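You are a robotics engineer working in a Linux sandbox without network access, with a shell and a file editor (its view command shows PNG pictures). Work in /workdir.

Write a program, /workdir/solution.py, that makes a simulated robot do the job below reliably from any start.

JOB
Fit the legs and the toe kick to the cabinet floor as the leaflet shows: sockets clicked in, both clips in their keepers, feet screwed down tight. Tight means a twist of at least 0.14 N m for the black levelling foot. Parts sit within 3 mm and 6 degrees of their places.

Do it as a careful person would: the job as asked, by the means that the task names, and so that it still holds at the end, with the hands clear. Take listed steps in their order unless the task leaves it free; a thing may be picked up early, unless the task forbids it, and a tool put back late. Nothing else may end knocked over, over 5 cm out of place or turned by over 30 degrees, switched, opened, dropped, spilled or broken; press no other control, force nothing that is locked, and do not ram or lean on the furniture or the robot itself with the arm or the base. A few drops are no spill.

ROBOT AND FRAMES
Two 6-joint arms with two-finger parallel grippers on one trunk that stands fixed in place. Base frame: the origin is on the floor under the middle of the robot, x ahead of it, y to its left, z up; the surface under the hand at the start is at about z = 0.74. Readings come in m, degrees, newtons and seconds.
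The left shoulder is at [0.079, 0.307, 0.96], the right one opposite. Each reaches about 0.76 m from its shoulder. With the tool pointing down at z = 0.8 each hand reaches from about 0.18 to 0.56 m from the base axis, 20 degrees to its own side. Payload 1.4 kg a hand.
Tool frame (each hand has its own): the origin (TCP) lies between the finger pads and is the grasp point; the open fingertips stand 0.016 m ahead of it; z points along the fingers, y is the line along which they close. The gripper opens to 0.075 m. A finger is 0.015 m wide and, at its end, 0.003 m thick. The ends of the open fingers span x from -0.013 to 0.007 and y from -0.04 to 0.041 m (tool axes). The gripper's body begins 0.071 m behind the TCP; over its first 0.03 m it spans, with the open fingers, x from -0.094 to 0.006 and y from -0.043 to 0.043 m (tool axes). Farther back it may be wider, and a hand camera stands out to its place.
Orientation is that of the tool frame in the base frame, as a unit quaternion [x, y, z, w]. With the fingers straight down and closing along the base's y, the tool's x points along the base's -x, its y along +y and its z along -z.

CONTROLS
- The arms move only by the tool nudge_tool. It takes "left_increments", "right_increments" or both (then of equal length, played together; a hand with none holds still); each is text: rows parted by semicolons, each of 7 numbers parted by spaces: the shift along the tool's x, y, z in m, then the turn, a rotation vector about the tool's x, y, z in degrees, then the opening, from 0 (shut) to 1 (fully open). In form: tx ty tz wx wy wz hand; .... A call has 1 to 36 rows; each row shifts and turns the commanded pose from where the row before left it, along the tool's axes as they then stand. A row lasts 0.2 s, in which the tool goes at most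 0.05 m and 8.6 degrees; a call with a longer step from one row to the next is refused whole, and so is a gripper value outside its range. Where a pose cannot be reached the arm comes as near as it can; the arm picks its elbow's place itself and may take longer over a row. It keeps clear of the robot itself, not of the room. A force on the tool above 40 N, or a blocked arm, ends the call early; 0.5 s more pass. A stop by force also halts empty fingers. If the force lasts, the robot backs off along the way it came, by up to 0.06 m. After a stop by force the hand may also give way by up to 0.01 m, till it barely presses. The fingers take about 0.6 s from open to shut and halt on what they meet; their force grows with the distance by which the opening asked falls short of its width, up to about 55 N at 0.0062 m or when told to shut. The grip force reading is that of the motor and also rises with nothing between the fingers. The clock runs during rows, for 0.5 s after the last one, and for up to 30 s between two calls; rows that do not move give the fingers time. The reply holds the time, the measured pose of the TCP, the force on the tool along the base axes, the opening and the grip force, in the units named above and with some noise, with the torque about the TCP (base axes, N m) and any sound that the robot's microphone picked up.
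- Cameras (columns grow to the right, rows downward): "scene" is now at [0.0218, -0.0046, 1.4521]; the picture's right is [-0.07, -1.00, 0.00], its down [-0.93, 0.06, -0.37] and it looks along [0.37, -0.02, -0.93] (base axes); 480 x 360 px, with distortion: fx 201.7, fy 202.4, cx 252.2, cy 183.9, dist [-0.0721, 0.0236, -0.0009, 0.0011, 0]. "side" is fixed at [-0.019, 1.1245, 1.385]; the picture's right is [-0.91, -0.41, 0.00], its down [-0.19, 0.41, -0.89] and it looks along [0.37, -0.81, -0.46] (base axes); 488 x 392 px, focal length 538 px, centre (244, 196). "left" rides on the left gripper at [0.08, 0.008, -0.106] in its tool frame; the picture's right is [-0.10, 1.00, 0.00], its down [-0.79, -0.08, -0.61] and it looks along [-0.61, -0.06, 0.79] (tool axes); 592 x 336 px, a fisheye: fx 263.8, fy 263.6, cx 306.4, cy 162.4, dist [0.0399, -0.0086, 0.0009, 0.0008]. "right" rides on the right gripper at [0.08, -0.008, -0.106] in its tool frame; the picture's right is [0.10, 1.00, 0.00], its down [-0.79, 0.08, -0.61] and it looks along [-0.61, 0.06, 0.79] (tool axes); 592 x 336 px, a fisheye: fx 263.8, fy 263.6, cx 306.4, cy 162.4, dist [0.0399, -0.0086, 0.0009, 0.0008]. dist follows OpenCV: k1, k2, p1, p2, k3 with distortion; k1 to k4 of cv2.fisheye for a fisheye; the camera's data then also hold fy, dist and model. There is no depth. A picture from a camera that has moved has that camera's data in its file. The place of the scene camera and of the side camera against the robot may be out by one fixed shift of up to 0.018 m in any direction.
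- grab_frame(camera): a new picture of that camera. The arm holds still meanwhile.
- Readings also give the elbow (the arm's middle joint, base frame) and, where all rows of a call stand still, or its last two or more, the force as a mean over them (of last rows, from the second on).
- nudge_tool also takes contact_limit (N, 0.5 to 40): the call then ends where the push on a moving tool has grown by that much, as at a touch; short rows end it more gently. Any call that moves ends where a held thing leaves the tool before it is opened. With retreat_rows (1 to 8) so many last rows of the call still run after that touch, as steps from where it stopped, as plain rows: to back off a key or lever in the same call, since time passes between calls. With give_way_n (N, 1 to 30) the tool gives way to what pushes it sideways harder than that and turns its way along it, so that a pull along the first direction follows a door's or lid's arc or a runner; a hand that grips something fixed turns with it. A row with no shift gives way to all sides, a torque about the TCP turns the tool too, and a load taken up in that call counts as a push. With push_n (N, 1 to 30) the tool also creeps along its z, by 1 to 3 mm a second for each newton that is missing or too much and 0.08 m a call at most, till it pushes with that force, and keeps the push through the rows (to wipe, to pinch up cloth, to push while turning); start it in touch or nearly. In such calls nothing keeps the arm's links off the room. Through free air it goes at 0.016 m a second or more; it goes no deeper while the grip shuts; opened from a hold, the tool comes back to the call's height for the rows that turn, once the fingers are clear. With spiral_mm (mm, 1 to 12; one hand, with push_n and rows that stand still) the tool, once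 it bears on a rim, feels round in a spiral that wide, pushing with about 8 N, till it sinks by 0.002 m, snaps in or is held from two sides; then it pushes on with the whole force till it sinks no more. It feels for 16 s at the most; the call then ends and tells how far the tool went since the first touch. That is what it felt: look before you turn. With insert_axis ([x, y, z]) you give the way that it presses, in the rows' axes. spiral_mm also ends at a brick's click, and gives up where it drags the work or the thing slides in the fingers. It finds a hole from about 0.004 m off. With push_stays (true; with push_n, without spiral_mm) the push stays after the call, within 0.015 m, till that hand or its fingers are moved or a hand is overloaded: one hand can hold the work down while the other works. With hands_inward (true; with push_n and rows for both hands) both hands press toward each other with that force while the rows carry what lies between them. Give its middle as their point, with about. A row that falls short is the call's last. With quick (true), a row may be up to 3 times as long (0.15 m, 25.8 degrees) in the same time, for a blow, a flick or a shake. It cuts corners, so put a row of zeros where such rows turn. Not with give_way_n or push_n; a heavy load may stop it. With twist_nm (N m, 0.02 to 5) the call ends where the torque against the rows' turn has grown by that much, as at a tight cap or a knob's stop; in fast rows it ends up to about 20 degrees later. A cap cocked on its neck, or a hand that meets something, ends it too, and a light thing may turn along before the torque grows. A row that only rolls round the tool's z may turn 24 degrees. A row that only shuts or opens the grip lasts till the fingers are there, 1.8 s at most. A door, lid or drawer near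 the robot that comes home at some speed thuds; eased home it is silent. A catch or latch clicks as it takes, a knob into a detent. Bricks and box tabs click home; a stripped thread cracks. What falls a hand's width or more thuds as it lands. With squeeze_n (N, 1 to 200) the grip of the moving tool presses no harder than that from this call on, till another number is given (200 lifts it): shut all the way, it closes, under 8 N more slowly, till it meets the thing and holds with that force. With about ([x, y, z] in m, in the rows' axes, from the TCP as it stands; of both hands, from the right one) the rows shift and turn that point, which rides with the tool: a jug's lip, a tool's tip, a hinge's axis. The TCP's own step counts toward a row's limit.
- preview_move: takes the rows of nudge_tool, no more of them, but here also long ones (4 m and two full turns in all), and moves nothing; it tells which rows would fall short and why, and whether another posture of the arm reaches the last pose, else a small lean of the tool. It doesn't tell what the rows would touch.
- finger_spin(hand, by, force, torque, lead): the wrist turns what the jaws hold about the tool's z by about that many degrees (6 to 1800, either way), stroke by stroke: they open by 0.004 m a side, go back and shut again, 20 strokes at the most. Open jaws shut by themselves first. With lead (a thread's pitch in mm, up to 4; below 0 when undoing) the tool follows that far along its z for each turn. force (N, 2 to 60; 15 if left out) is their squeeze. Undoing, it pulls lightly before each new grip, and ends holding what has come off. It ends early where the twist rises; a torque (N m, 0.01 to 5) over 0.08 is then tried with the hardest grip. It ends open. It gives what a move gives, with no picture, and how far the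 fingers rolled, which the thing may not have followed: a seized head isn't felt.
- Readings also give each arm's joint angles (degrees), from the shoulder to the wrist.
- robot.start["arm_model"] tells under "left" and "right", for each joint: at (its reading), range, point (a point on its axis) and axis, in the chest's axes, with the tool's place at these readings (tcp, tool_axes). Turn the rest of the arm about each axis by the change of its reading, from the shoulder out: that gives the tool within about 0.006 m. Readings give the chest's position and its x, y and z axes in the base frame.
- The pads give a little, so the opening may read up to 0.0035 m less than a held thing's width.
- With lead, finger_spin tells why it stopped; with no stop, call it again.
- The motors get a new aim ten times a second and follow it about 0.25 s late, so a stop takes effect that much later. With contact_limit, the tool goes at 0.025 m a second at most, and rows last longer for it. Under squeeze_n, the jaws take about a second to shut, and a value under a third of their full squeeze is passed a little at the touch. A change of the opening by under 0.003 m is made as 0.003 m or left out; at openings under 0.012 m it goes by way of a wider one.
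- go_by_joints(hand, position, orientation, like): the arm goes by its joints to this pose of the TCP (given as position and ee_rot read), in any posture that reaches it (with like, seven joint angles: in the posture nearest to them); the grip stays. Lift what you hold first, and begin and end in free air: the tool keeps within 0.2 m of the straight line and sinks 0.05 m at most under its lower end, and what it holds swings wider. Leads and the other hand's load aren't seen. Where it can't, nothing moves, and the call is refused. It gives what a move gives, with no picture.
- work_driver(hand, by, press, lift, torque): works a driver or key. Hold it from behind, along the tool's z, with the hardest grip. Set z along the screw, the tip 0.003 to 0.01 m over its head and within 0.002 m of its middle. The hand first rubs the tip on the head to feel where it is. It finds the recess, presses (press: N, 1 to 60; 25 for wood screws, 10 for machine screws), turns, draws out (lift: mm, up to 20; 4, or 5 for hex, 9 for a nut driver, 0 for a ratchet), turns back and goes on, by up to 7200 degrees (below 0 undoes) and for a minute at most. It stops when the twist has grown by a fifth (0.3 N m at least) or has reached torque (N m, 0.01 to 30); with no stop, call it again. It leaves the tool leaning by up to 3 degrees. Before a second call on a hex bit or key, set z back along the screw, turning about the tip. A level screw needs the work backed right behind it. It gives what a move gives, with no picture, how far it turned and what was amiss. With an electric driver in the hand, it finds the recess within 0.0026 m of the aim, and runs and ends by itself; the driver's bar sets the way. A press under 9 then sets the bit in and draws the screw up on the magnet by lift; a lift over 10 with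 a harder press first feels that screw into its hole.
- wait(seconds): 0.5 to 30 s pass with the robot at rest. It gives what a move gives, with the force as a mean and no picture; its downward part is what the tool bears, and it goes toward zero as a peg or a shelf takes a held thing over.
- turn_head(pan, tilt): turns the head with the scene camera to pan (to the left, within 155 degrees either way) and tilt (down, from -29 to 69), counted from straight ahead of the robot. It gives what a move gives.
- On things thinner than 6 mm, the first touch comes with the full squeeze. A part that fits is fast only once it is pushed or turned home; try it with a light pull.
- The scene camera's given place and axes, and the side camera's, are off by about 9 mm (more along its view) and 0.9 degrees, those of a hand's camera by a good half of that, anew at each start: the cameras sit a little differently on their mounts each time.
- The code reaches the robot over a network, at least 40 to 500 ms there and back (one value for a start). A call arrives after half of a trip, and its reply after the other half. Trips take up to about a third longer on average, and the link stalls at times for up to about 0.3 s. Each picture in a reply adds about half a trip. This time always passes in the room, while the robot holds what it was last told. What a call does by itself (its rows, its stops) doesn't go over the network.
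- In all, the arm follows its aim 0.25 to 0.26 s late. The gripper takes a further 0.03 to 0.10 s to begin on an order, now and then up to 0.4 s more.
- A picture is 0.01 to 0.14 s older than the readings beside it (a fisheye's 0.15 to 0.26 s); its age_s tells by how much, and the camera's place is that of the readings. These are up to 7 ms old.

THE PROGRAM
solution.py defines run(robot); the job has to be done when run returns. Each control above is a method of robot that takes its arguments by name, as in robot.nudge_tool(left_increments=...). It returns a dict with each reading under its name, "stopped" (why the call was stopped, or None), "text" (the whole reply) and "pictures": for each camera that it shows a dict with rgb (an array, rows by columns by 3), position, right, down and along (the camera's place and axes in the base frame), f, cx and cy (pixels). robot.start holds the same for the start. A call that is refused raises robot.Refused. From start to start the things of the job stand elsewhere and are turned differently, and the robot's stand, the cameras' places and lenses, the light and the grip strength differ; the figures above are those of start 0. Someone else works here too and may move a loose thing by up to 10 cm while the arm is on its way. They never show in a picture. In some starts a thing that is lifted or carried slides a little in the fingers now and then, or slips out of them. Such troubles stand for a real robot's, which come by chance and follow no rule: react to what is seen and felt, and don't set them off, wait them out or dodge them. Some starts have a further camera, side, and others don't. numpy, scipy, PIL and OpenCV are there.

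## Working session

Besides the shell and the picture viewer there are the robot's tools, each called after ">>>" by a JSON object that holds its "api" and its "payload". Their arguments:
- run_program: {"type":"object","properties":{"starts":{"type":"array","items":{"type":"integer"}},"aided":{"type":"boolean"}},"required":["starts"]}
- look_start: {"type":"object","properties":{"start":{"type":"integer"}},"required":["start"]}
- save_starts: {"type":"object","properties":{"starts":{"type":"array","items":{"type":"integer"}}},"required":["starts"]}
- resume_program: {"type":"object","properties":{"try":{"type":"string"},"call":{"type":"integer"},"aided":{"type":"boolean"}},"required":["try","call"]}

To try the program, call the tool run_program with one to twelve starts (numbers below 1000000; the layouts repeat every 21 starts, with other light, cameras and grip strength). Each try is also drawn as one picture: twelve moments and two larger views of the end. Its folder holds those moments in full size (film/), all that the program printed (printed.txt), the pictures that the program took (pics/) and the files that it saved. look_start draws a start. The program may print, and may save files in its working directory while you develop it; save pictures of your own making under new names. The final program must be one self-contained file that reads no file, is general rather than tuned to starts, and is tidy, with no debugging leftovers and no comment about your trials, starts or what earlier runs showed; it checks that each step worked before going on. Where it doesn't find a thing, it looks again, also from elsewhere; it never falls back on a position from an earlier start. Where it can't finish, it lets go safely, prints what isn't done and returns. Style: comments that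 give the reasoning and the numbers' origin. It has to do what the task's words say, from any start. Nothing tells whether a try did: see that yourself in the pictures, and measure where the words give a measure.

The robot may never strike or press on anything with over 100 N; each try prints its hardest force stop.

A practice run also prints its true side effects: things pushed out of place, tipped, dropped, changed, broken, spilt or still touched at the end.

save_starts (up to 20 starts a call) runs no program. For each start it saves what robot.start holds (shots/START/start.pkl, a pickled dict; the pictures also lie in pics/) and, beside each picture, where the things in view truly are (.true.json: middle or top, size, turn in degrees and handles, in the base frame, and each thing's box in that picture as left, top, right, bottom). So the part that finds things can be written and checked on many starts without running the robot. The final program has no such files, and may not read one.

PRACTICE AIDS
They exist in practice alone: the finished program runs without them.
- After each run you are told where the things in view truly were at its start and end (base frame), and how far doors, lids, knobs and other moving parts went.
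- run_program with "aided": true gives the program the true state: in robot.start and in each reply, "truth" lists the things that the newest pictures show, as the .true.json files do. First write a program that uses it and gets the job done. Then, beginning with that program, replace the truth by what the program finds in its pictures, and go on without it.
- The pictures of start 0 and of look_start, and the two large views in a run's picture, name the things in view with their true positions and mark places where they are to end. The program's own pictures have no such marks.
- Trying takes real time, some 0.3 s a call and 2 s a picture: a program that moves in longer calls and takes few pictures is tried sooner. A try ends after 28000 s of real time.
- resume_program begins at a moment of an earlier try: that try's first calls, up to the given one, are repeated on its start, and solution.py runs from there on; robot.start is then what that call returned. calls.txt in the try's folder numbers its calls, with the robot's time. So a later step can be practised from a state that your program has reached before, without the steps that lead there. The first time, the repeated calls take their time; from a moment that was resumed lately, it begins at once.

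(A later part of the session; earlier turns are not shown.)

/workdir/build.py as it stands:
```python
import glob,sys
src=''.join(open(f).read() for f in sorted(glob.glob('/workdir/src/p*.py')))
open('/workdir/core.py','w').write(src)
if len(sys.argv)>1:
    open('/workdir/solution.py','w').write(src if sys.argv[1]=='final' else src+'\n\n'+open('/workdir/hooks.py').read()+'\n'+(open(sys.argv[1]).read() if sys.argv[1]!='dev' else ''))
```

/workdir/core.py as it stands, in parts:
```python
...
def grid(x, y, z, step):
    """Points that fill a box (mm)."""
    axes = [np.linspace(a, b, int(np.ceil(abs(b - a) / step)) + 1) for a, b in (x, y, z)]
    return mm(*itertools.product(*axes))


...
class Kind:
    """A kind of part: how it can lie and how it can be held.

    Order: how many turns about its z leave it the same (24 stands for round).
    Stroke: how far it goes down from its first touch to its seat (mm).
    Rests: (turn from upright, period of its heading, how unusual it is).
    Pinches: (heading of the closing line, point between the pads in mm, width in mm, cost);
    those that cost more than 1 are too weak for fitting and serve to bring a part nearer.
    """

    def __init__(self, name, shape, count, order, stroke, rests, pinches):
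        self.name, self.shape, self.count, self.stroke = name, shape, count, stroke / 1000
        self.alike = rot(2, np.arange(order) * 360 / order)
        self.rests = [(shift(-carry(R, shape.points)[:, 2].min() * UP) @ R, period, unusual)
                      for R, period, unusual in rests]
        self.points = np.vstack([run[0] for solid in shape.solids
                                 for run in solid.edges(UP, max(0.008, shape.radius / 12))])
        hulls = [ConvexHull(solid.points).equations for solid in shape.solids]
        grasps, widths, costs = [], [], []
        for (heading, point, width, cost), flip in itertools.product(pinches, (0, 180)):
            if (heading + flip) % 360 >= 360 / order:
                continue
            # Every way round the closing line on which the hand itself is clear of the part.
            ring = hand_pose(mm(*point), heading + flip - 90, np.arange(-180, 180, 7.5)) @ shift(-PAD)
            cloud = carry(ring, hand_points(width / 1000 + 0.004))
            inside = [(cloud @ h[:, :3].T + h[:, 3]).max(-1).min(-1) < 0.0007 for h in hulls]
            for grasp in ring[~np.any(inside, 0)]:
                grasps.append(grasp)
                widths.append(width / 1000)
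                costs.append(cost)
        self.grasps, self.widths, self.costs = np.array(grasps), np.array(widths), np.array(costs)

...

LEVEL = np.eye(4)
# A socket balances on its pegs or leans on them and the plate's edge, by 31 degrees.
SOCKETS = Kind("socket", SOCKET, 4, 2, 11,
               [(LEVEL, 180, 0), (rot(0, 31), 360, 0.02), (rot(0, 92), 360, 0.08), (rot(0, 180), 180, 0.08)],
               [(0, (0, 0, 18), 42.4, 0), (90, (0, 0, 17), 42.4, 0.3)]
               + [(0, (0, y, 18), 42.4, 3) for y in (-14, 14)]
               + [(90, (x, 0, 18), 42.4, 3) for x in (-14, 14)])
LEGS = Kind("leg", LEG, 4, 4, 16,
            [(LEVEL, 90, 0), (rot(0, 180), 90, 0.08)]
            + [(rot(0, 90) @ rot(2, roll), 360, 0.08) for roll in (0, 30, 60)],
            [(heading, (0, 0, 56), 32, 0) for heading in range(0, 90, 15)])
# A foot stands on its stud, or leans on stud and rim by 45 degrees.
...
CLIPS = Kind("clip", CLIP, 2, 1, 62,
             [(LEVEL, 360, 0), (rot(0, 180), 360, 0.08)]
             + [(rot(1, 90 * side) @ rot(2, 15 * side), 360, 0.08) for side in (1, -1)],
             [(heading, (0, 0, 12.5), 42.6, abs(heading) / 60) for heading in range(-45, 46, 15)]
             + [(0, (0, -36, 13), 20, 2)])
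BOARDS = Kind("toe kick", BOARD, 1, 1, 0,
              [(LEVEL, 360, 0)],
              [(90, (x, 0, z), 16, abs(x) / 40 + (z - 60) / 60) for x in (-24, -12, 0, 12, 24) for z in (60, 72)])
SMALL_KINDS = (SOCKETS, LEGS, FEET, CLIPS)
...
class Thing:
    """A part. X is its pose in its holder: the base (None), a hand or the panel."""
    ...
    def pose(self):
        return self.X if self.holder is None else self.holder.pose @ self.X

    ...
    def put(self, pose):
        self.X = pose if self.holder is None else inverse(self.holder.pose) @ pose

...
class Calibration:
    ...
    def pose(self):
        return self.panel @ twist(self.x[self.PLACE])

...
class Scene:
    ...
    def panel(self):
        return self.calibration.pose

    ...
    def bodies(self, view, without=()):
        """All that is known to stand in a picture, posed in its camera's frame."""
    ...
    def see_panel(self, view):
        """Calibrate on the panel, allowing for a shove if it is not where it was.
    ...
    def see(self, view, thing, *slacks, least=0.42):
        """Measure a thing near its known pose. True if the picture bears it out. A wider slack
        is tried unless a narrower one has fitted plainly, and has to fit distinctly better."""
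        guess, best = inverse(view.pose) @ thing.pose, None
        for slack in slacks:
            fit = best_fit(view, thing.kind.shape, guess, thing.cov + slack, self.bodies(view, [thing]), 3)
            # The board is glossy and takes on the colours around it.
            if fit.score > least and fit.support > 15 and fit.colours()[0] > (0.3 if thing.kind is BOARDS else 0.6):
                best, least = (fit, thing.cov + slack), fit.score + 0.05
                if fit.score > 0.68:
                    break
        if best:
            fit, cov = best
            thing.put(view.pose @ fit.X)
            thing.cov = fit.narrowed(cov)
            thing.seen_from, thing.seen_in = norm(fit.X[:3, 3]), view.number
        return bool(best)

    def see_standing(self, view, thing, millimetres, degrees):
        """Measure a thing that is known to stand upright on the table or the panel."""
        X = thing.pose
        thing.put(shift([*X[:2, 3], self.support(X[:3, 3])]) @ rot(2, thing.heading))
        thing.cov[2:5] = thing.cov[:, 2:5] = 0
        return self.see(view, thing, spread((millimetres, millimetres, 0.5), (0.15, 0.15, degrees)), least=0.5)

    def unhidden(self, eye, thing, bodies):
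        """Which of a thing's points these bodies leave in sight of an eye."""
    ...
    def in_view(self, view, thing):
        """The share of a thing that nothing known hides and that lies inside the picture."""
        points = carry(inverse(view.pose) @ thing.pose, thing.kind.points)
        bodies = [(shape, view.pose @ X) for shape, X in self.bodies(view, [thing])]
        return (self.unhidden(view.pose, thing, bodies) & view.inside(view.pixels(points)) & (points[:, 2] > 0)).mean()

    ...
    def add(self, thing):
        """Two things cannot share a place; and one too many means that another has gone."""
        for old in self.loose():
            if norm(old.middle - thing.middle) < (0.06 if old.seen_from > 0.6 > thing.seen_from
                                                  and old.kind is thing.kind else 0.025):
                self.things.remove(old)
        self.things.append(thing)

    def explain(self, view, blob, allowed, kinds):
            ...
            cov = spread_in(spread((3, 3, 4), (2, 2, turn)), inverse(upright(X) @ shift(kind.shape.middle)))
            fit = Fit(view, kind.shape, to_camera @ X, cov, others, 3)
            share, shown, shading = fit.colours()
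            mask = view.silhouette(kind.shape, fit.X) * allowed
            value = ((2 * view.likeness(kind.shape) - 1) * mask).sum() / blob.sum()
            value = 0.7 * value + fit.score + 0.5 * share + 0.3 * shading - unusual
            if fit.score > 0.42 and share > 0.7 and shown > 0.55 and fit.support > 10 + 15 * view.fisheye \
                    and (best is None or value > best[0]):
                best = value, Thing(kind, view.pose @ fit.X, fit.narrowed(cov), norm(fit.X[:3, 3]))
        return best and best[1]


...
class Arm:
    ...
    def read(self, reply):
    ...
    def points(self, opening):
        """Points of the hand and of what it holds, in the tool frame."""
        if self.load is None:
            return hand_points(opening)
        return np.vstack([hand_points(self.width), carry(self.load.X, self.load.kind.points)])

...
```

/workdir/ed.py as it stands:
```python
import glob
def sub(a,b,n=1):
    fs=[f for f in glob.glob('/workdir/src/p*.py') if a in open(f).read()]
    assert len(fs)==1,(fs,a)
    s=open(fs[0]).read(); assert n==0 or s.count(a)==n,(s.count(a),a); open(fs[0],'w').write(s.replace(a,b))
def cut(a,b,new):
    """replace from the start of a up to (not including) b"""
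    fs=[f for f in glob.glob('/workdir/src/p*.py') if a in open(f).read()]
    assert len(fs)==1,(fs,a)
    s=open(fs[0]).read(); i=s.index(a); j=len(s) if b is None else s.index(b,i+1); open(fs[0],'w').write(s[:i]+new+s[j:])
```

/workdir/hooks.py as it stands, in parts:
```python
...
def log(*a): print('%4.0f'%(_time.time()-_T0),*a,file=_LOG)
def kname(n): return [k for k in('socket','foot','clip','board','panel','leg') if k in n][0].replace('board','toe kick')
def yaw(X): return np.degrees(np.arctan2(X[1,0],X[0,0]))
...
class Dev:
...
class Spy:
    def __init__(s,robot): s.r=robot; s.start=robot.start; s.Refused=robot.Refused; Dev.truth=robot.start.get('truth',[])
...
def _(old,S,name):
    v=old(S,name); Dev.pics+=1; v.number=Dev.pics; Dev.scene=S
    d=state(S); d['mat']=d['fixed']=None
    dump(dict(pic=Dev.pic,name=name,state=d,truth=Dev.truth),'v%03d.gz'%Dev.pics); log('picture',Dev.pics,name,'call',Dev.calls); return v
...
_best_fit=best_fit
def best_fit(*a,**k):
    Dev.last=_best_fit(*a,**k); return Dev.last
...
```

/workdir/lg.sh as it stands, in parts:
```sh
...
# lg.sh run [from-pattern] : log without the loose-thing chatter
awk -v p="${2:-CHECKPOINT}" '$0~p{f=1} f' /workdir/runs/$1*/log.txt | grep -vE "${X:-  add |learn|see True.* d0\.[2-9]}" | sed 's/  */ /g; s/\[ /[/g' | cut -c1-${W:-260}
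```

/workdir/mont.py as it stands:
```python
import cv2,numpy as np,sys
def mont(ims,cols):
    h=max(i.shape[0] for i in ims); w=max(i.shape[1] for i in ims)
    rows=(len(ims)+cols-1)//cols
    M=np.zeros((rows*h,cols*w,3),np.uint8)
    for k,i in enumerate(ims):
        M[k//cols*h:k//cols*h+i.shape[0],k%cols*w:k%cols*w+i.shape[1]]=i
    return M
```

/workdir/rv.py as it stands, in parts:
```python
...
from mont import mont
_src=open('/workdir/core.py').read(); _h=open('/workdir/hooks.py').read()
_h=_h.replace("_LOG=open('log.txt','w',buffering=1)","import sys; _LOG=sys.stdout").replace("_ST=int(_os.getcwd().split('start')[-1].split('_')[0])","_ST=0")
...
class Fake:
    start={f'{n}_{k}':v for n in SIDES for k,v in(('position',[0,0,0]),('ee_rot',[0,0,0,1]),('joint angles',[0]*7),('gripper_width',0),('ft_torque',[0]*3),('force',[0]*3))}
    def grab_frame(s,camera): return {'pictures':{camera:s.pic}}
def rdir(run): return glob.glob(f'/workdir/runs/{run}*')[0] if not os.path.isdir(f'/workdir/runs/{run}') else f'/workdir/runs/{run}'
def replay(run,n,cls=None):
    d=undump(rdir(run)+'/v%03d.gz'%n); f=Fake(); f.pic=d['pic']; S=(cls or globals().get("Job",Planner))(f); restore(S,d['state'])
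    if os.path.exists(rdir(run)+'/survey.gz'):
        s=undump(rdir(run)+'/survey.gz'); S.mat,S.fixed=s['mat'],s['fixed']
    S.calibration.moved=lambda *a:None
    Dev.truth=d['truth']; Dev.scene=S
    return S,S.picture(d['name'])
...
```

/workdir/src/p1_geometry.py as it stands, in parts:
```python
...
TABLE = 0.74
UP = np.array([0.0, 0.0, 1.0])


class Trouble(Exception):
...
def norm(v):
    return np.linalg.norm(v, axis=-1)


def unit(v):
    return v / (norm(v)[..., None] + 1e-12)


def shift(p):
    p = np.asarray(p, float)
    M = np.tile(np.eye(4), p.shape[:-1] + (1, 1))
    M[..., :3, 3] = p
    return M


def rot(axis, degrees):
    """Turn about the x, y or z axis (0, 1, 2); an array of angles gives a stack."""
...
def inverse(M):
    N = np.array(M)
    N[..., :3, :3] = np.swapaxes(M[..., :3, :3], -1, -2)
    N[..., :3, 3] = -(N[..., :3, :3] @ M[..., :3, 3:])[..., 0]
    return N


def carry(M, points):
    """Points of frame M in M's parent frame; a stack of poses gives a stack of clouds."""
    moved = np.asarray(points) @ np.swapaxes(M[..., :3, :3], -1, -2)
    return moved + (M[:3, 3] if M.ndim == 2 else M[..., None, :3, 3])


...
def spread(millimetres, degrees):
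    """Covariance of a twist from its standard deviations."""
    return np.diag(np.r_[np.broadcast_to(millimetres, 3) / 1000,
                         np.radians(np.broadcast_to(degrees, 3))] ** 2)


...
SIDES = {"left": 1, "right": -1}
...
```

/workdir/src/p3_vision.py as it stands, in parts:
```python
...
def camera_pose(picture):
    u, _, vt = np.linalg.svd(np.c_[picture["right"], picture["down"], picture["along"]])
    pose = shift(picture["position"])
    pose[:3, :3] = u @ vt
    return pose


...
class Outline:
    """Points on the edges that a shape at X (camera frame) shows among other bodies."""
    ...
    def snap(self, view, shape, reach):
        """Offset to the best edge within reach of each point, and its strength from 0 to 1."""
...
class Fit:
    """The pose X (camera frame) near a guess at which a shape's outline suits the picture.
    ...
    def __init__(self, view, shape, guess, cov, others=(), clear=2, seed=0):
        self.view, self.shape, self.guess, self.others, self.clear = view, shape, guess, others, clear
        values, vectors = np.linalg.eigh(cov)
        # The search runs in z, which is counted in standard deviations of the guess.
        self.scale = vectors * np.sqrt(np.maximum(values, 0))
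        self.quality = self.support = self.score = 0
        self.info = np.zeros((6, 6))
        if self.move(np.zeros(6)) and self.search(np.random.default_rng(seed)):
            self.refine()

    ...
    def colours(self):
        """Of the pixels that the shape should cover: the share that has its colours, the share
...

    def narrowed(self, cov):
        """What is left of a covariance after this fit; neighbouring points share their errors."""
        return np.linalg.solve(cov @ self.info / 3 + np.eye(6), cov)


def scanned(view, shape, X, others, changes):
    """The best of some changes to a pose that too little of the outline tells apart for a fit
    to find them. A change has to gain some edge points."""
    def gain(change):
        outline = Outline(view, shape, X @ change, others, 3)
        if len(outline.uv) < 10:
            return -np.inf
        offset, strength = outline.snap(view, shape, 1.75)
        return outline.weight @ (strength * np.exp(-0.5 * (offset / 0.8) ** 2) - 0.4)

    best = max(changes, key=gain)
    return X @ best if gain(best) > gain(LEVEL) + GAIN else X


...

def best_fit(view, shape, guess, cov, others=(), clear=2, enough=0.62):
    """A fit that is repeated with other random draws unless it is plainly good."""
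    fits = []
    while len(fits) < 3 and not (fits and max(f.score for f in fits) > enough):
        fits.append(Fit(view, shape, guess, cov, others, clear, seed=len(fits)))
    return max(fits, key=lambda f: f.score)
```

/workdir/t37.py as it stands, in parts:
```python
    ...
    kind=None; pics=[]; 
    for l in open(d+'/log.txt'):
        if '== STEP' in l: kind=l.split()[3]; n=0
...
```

```bash
cd /workdir; cat > ed2.py <<'E'
from ed import *
cut('''def scanned(view''','''def best_fit(view''','')
sub('''        self.view, self.shape, self.guess, self.others, self.clear = view, shape, guess, others, clear
''','''        self.view, self.shape, self.guess, self.cov = view, shape, guess, cov
        self.others, self.clear = others, clear
''')
cut('''    def narrowed(self, cov):''','''def best_fit''','''    def scanned(self, changes):
        """This fit, or a better one after one of some changes to its pose: those that move too
        little of the outline for the search to notice. It has to gain some edge points."""
        def gain(change):
            outline = Outline(self.view, self.shape, self.X @ change, self.others, self.clear)
            if len(outline.uv) < 10:
                return -np.inf
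            offset, strength = outline.snap(self.view, self.shape, 1.75)
            return outline.weight @ (strength * np.exp(-0.5 * (offset / 0.8) ** 2) - 0.4)

        if not len(changes):
            return self
        best = max(changes, key=gain)
        if gain(best) < gain(LEVEL) + GAIN:
            return self
        fit = Fit(self.view, self.shape, self.X @ best, self.cov / 4, self.others, self.clear)
        fit.cov = self.cov
        return fit if fit.quality > self.quality - 0.03 else self

    def narrowed(self):
        """What is left of the guess's covariance; neighbouring points share their errors."""
        return np.linalg.solve(self.cov @ self.info / 3 + np.eye(6), self.cov)

GAIN = 2

''')
sub('''LEVEL = np.eye(4)
# A socket''','''# A socket''')
sub('''UP = np.array([0.0, 0.0, 1.0])
''','''UP = np.array([0.0, 0.0, 1.0])
LEVEL = np.eye(4)
''')
sub('''fit.narrowed(cov), norm(fit.X[:3, 3]))
        return best and best[1]''','''XXX''')
cut('''                best = value, Thing(kind''',None,'''                best = value, kind, fit
        if best is None:
            return None
        kind, fit = best[1], best[2].scanned(best[1].subtle)
        return Thing(kind, view.pose @ fit.X, fit.narrowed(), norm(fit.X[:3, 3]))
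''')
cut('''        guess, best = inverse(view.pose) @ thing.pose, None''','''    def see_standing''','''        guess, best = inverse(view.pose) @ thing.pose, None
        held = thing.holder in self.arms.values()
        # The glossy board, and a part in the hand's shade, take on the colours around them.
        colour = 0.3 if thing.kind is BOARDS or held else 0.6
        for slack in slacks:
            fit = best_fit(view, thing.kind.shape, guess, thing.cov + slack, self.bodies(view, [thing]), 3)
            if fit.score > least and fit.support > 15 and fit.colours()[0] > colour:
                best, least = fit, fit.score + 0.05
                if fit.score > 0.68:
                    break
        if best is None:
            return False
        if not (held and thing.kind is BOARDS):
            best = best.scanned(thing.kind.subtle)
        X = best.X.copy()
        if thing.kind in (SOCKETS, LEGS, CLIPS):
            # From near by, their bevelled edges make these seem 1.3 mm farther off than they are.
            X[:3, 3] -= 0.0013 * unit(carry(X, thing.kind.shape.middle))
        thing.put(view.pose @ X)
        thing.cov, thing.seen_from, thing.seen_in = best.narrowed(), norm(X[:3, 3]), view.number
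        return True

''')
sub('''    def __init__(self, name, shape, count, order, stroke, rests, pinches):
        self.name, self.shape, self.count, self.stroke = name, shape, count, stroke / 1000
''','''    def __init__(self, name, shape, count, order, stroke, rests, pinches, subtle=()):
        self.name, self.shape, self.count, self.stroke = name, shape, count, stroke / 1000
        self.subtle = subtle
''')
sub('''    those that cost more than 1 are too weak for fitting and serve to bring a part nearer.
''','''    those that cost more than 1 are too weak for fitting and serve to bring a part nearer.
    Subtle: changes of its pose that only a small piece of its outline shows.
''')
sub('''for heading in range(0, 90, 15)])''','''for heading in range(0, 90, 15)],
            subtle=rot(2, np.arange(-42, 46, 6)))''')
sub('''for x in (-24, -12, 0, 12, 24) for z in (60, 72)])''','''for x in (-24, -12, 0, 12, 24) for z in (60, 72)],
              subtle=shift(grid((-60, 60), (0, 0), (0, 0), 2.5)))''')
s=open('rv.py').read()
s=s.replace("    def grab_frame","    start['pictures']={n:dict(right=[1,0,0],down=[0,1,0],along=[0,0,1],position=[0,0,0]) for n in SIDES}\n    def grab_frame")
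s=s.replace("    S.calibration.moved=","    for a in S.arms.values(): a.call=lambda *a,**k:None; a.mount=inverse(a.read_pose)@camera_pose(d['pic'])\n    S.calibration.moved=")
open('rv.py','w').write(s)
s=open('hooks.py').read()
s=s.replace("Dev.pics+=1; v.number=Dev.pics;","Dev.pics+=1;")
open('hooks.py','w').write(s)
E
python3 ed2.py; python3 build.py; cat > t38.py <<'E'
# scan test: legs with a wrong yaw, boards with a wrong x
from rv import *
import rv,time; rv.log=lambda *a:None
kind=LEGS if sys.argv[1]=='leg' else BOARDS; rng=np.random.default_rng(0); out=[]
for d in sorted(glob.glob('runs/031*')):
    pics=set(); p=0
    for l in open(d+'/log.txt'):
        if ' picture ' in l: p=int(l.split()[2]) if 'scene' not in l else 0
        if p and ('see True' in l or ' add ' in l) and '] %s ['%kind.name in l+'' or p and 'add %s'%kind.name in l: pics.add(p)
    for p in sorted(pics)[::int(sys.argv[2])]:
        try: S,v=replay(d[5:],p)
        except Exception: continue
        S.see_panel(v)
        for t in [t for t in S.things if t.kind is kind and norm(t.middle-v.pose[:3,3])<0.3 and S.in_view(v,t)>(0.5 if kind is LEGS else .2)][:1]:
            held=t.holder in S.arms.values()
            if not Dev.truth or (held and kind is BOARDS): continue
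            u=min([u for u in Dev.truth if kname(u['name'])==kind.name] or [None],key=lambda u:u and norm(u['centre']-t.middle))
            if u is None or norm(u['centre']-t.middle)>0.06: continue
            X0,c0=t.X.copy(),t.cov.copy(); row=[]
            for k in (0,1):
                if kind is LEGS:
                    t.X=X0@rot(2,u['yaw']-yaw(t.pose if k==0 else P0)+k*rng.uniform(12,78)); 
                    if k==0: t.X=X0; P0=t.pose; t.X=X0@rot(2,u['yaw']-yaw(P0))
                    t.cov=c0; ok=S.see(v,t,spread(2,2)); row.append((yaw(t.pose)-u['yaw']+45)%90-45 if ok else 99)
                else:
                    t.X=X0; e=lambda:(t.middle-u['centre'])@t.pose[:3,0]-((S.panel[:3,3]-[w for w in Dev.truth if 'panel' in w['name']][0]['centre'])@t.pose[:3,0] if any('panel' in w['name'] for w in Dev.truth) else 0)
                    t.X=X0@shift([-e()+k*rng.choice([-1,1])*rng.uniform(.008,.045),0,0]); t.cov=c0; t0=time.time(); ok=S.see_standing(v,t,3,1); row.append(e()*1000 if ok else 99)
            eye=carry(inverse(t.pose),v.pose[:3,3]); out.append((held,np.degrees(np.arctan2(norm(eye[:2]),eye[2])),*row))
out=np.array(out)
if kind is LEGS:
  for held in (0,1):
    for a,b in((0,22),(22,27),(27,33),(33,90)):
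        m=(out[:,0]==held)&(out[:,1]>a)&(out[:,1]<=b); print('held',held,a,b,'n',m.sum(),'within 4deg',(np.abs(out[m,2:])<4).sum(0),'fail',(out[m,2:]==99).sum(0))
else: print(np.round(out[:,2:].T).astype(int),time.time()-t0)
E
(python3 t38.py leg 2 > tmp/1.txt 2>&1 & python3 t38.py board 1 > tmp/2.txt 2>&1; wait); tail -12 tmp/1.txt tmp/2.txt 2>/dev/null || (tail -n 12 tmp/1.txt; tail -n 12 tmp/2.txt)
```

```text
held 0 0 22 n 10 within 4deg [9 0] fail [0 0]
held 0 22 27 n 7 within 4deg [7 5] fail [0 0]
held 0 27 33 n 12 within 4deg [12  5] fail [0 0]
held 0 33 90 n 30 within 4deg [29 14] fail [0 0]
held 1 0 22 n 6 within 4deg [6 6] fail [0 0]
held 1 22 27 n 1 within 4deg [1 1] fail [0 0]
held 1 27 33 n 4 within 4deg [4 3] fail [0 0]
held 1 33 90 n 12 within 4deg [12  9] fail [0 0]
[[  1   0  -1   1   0  -2   1  -1  -1  -1  -1   1   0  -1  -1   0   2  -1   1   2  -1   1  -1   1   0  -1  -1   1   0   1   1   1   2  -1   1   1   1  -1   0   1   0   1   0   2   1   0   0   0   0   1   0]
 [  1   0  -2   1   0  -3   1  -1  11  99 -14  99 -42  -1  99  -1   2  -1   1   3  -1   1  -1   1   0  -1  -1   1   1   2   1   1   2  -1   1   1   1  -1   0   2   0   1   0   2   1 -30   0  -1  -1   0  99]] 0.5260705947875977
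```

```bash
cd /workdir; ls; wc -l src/*; cat build.py; cat ed.py
```

```text
__pycache__
b1.py
b2.py
b3.py
b4.py
b5.py
build.py
c1.py
c2.py
c3.py
cam.py
core.py
d1.py
d2.py
dev.py
e1.py
e2.py
e3.py
e4.py
e5.py
e6.py
e7.py
ed.py
ed1.py
ed2.py
fs.py
g.sh
hooks.py
kin.py
lg.sh
lint.py
mont.py
mv.py
pics
rect.py
rs.py
rs2.py
runs
rv.py
sf.py
shapefit.py
shapes.py
sheet.py
shots
solution.py
src
src_031
src_v1
start0
t1.py
t10.py
t11.py
t12.py
t13.py
t14.py
t2.py
t20.py
t21.py
t22.py
t23.py
t24.py
t25.py
t3.py
t30.py
t31.py
t32.py
t33.py
t34.py
t35.py
t36.py
t37.py
t38.py
t4.py
t5.py
t6.py
t7.py
t8.py
t9.py
tmp
tp.py
u1.py
u2.py
u3.py
u4.py
up.py
ut.py
vis.py
z.py
zc.py
   194 src/p1_geometry.py
   188 src/p2_shapes.py
   337 src/p3_vision.py
   145 src/p4_kinds.py
   495 src/p5_world.py
   212 src/p6_arm.py
   110 src/p7_survey.py
   140 src/p8_plan.py
   431 src/p9_job.py
  2252 total
import glob,sys
src=''.join(open(f).read() for f in sorted(glob.glob('/workdir/src/p*.py')))
open('/workdir/core.py','w').write(src)
if len(sys.argv)>1:
    open('/workdir/solution.py','w').write(src if sys.argv[1]=='final' else src+'\n\n'+open('/workdir/hooks.py').read()+'\n'+(open(sys.argv[1]).read() if sys.argv[1]!='dev' else ''))
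import glob
def sub(a,b,n=1):
    fs=[f for f in glob.glob('/workdir/src/p*.py') if a in open(f).read()]
    assert len(fs)==1,(fs,a)
    s=open(fs[0]).read(); assert n==0 or s.count(a)==n,(s.count(a),a); open(fs[0],'w').write(s.replace(a,b))
def cut(a,b,new):
    """replace from the start of a up to (not including) b"""
    fs=[f for f in glob.glob('/workdir/src/p*.py') if a in open(f).read()]
    assert len(fs)==1,(fs,a)
    s=open(fs[0]).read(); i=s.index(a); j=len(s) if b is None else s.index(b,i+1); open(fs[0],'w').write(s[:i]+new+s[j:])
```

```bash
cd /workdir; cat src/p6_arm.py
```

```text
# -------------------------------------------------------------------------------------- arms

# N m per radian, from the joints' deflection under known loads.
STIFFNESS = np.array([330, 330, 370, 13.5, 13, 8])


class Arm:
    """One arm. Aim is the pose last commanded and read_pose the one that the motors tell;
    pose is where the tool truly is, as far as the calibration knows."""

    def __init__(self, name, scene):
        self.name, self.side, self.scene = name, SIDES[name], scene
        self.read(scene.robot.start)
        self.aim, self.opening, self.lead = self.read_pose, FULL_OPENING, np.zeros(6)
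        self.mount = inverse(self.read_pose) @ camera_pose(scene.robot.start["pictures"][name])
        self.load_width, self.mishaps = 0, []

    def read(self, reply):
        def value(key):
            return np.array(reply[f"{self.name}_{key}"], float)

        self.read_pose = shift(value("position"))
        self.read_pose[:3, :3] = Rotation.from_quat(value("ee_rot")).as_matrix()
        q, s = value("joint angles"), self.side
        self.joints = np.array([-s * q[0], q[1], q[3], q[4], s * (q[5] - 90), s * q[6]])
        self.width, self.force = float(value("gripper_width")), value("force")
        self.torque = value("ft_torque")

    @property
    def pose(self):
        return self.scene.calibration.correction(self.name, self.joints) @ self.read_pose

    def joints_at(self, M):
        """The joint readings at which the tool truly is at M."""
        calibration = self.scene.calibration
        return joints_for(self.side, inverse(calibration.base(self.name)) @ M) - calibration.offsets(self.name)

    def pose_at(self, q):
        calibration = self.scene.calibration
        return calibration.base(self.name) @ tool_at(self.side, q + calibration.offsets(self.name))

    def call(self, control, **arguments):
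        reply = getattr(self.scene.robot, control)(**arguments)
        for arm in self.scene.arms.values():
            arm.read(reply)
        self.scene.snapped |= "snap" in reply["text"]
        return reply

    def send(self, aims, opening=None, rest=0, **options):
        """Command these poses in turn, then some rows of rest. The reply's "short" tells
        whether the call ended early."""
        self.opening = self.opening if opening is None else min(opening, FULL_OPENING)
        steps, last = [], self.aim
        for aim in aims:
            distance, angle = gap(last, aim)
            # A row may go 0.05 m and 8.6 degrees.
            for pose in between(last, aim, 1 + int(max(distance / 0.04, angle / 8))):
                steps.append(untwist(inverse(last) @ pose))
                last = pose
        steps += [np.zeros(6)] * rest
        for k in range(0, len(steps), 36):
            rows = "; ".join("%.5f %.5f %.5f %.3f %.3f %.3f %.4f"
                             % (*d[:3], *np.degrees(d[3:]), self.opening / FULL_OPENING)
                             for d in steps[k:k + 36])
            reply = self.call("nudge_tool", **{self.name + "_increments": rows}, **options)
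            reply["short"] = bool(reply["stopped"]) or "out of reach" in reply["text"]
            if reply["short"]:
                last = self.read_pose
                break
        self.aim = last
        thing = self.load
        if thing and not self.opening and (self.width < self.load_width - 0.008 or "left the tool" in reply["text"]):
            self.scene.things.remove(thing)
            self.scene.last_loss = self.pose[:3, 3]
            raise Trouble(f"the {thing.kind.name} slipped out of the fingers")
        return reply

    def as_read(self, M):
        return inverse(self.scene.calibration.correction(self.name, self.joints_at(M))) @ M

    def follow(self, poses, opening=None, rest=1):
        """Go through true poses in free air."""
        reply = self.send([self.as_read(M) for M in poses], opening, rest)
        if reply["short"]:
            raise Trouble(f"the {self.name} arm was stopped on its way: {reply['stopped'] or 'out of reach'}")

    def off(self, goal, point):
        """What is missing to a goal: the shift of a point of the tool, and the turn (base axes)."""
        pose = self.pose
        return np.r_[carry(goal, point) - carry(pose, point), untwist(goal @ inverse(pose))[3:]]

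    def nudged(self, motion, point):
        """The aim after such a motion."""
        centre = carry(self.aim, point)
        return shift(centre) @ twist(motion) @ shift(-centre) @ self.aim

    def settle(self, goal, point=PAD, within=0.001, degrees=1.0, tries=6):
        """Friction leaves the tool millimetres from its aim: move the aim until it is there."""
        for _ in range(tries):
            off = self.off(goal, point)
            if norm(off[:2]) < within and abs(off[2]) < 0.0015 and np.degrees(norm(off[3:])) < degrees:
                return True
            if self.send([self.nudged(off, point)], rest=1)["short"]:
                break
        return False

    def anchor(self, pose):
        """Note how far the aim has to lead, against friction and weight, to be at this true pose."""
        self.lead = joints_for(self.side, self.aim) - self.joints_at(pose)

    def bent(self, pose, point, force, torque=(0, 0, 0)):
        """The aim at which the soft joints, held at a true pose, exert a force at a point of the
        tool and a torque (base axes)."""
        q = self.joints_at(pose)
        bend = jacobian(self.side, q, point).T @ np.r_[force, torque] / STIFFNESS
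        return tool_at(self.side, q + self.lead + np.degrees(bend))

    def work(self, point, moves, opening=None, rest=1, **options):
        """Go through true poses, each with the loads that the tool is to exert there."""
        return self.send([self.bent(pose, point, *loads) for pose, *loads in moves], opening, rest, **options)

    # -- finding a way

    @property
    def load(self):
        return next((thing for thing in self.scene.things if thing.holder is self), None)

    def points(self, opening):
        """Points of the hand and of what it holds, in the tool frame."""
        if self.load is None:
            return hand_points(opening)
        return np.vstack([hand_points(self.width), carry(self.load.X, self.load.kind.points)])

    def clearance(self, tools, opening, obstacles):
        """The level of clearance that the empty hand has at each of these poses."""
        hand = hand_points(opening)
        # The robot keeps clear of its platform by its own readings, not by the truth.
        x, _, z = carry(tool_at(self.side, self.joints_at(tools)), hand).T
        edge, _, top = PLATFORM.points.max(0)
        return obstacles.level(carry(tools, hand), 0.001) * ~((x < edge + 0.001) & (z < top)).any(0)

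    def route(self, goal, opening):
        """A way up and out of the present pose, across by the joints, and down to the goal."""
        obstacles = Obstacles(self.scene.heights())
        points = np.vstack([self.points(opening), self.points(self.opening)])

        def ways_out(M):
            outward = unit((M[:3, 3] - shoulder(self.side)) * [1, 1, 0])
            for up, out in itertools.product((0, 0.025, 0.05, 0.08, 0.12, 0.17, 0.23),
                                             (0, -0.04, -0.09, -0.15, 0.04, 0.09)):
                way = np.array(between(M, shift(up * UP + out * outward) @ M, 6 if up or out else 1))
                q = self.joints_at(way)
                # Straight up nothing can be in the way.
                if joint_room(q).min() > min(1, joint_room(self.joints_at(M)) - 0.01) and (
                        not out or obstacles.level(carry(way, points), 0.004).min() >= 2):
                    yield up + 1.5 * abs(out), list(way), q[-1]

        pairs = sorted(itertools.product(ways_out(self.pose), list(ways_out(goal))),
                       key=lambda pair: pair[0][0] + pair[1][0])
        for margin, level in ((0.025, 5), (0.012, 3)):
            for (_, up, first), (_, down, last) in pairs:
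                across = self.pose_at(np.linspace(first, last, 3 + int(np.abs(last - first).max() / 2)))
                if obstacles.level(carry(across, points), margin).min() >= level:
                    return thinned([self.pose, *up, *across, *down[::-1], goal])
        raise Trouble(f"no free way for the {self.name} hand")

    def travel(self, goal, opening=None):
        """Go to a pose in free air; the other arm gets out of the way first."""
        for other in self.scene.arms.values():
            if other is not self and gap(goal, self.home)[0] > 0.01:
                other.park()
        opening = self.opening if opening is None else opening
        self.follow(self.route(goal, opening), opening, rest=2)

    @property
    def home(self):
        """Beside the robot, out of the head camera's view of the table."""
        return hand_pose((0.16, 0.52 * self.side, 1.0), 60 * self.side, 0)

    @property
    def parked(self):
        return gap(self.pose, self.home)[0] < 0.04

    def park(self):
        if not self.parked:
            self.travel(self.home)

    def view_points(self, point, distance, obstacles):
        """Poses at which the tool points at a place from a distance, with their costs and rolls.
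        That puts the place into the half of the picture that the fingers leave free."""
        headings, pitches, nearer = (a.ravel() for a in np.meshgrid(
            np.arange(-180, 180, 15), np.arange(-20, 61, 10), (0, 0.05, 0.1, 0.16)))
        poses = hand_pose(point, headings, pitches) @ shift(np.outer(distance + nearer, -UP))
        q = self.joints_at(poses)
        cost = (pitches / 40) ** 2 + 12 * nearer + np.abs(q[:, 4]) / 60 + np.abs(q[:, 5]) / 200
        fit = np.flatnonzero(joint_room(q) > 6)
        fit = fit[obstacles.level(carry(poses[fit], self.points(FULL_OPENING)), 0.03) == 5]
        return poses[fit], cost[fit], q[fit, 5]


def thinned(poses):
    """As few of the poses as keep the steps within a row's length; corners stay."""
    kept = [poses[0]]
    for before, pose, after in zip(poses, poses[1:], poses[2:]):
        distance, angle = gap(kept[-1], after)
        so_far, on = pose[:3, 3] - kept[-1][:3, 3], after[:3, 3] - pose[:3, 3]
        if distance > 0.035 or angle > 7.5 or (min(norm(so_far), norm(on)) > 0.001
                                               and unit(so_far) @ unit(on) < 0.8):
            kept.append(pose)
    return kept[1:] + [poses[-1]]
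```

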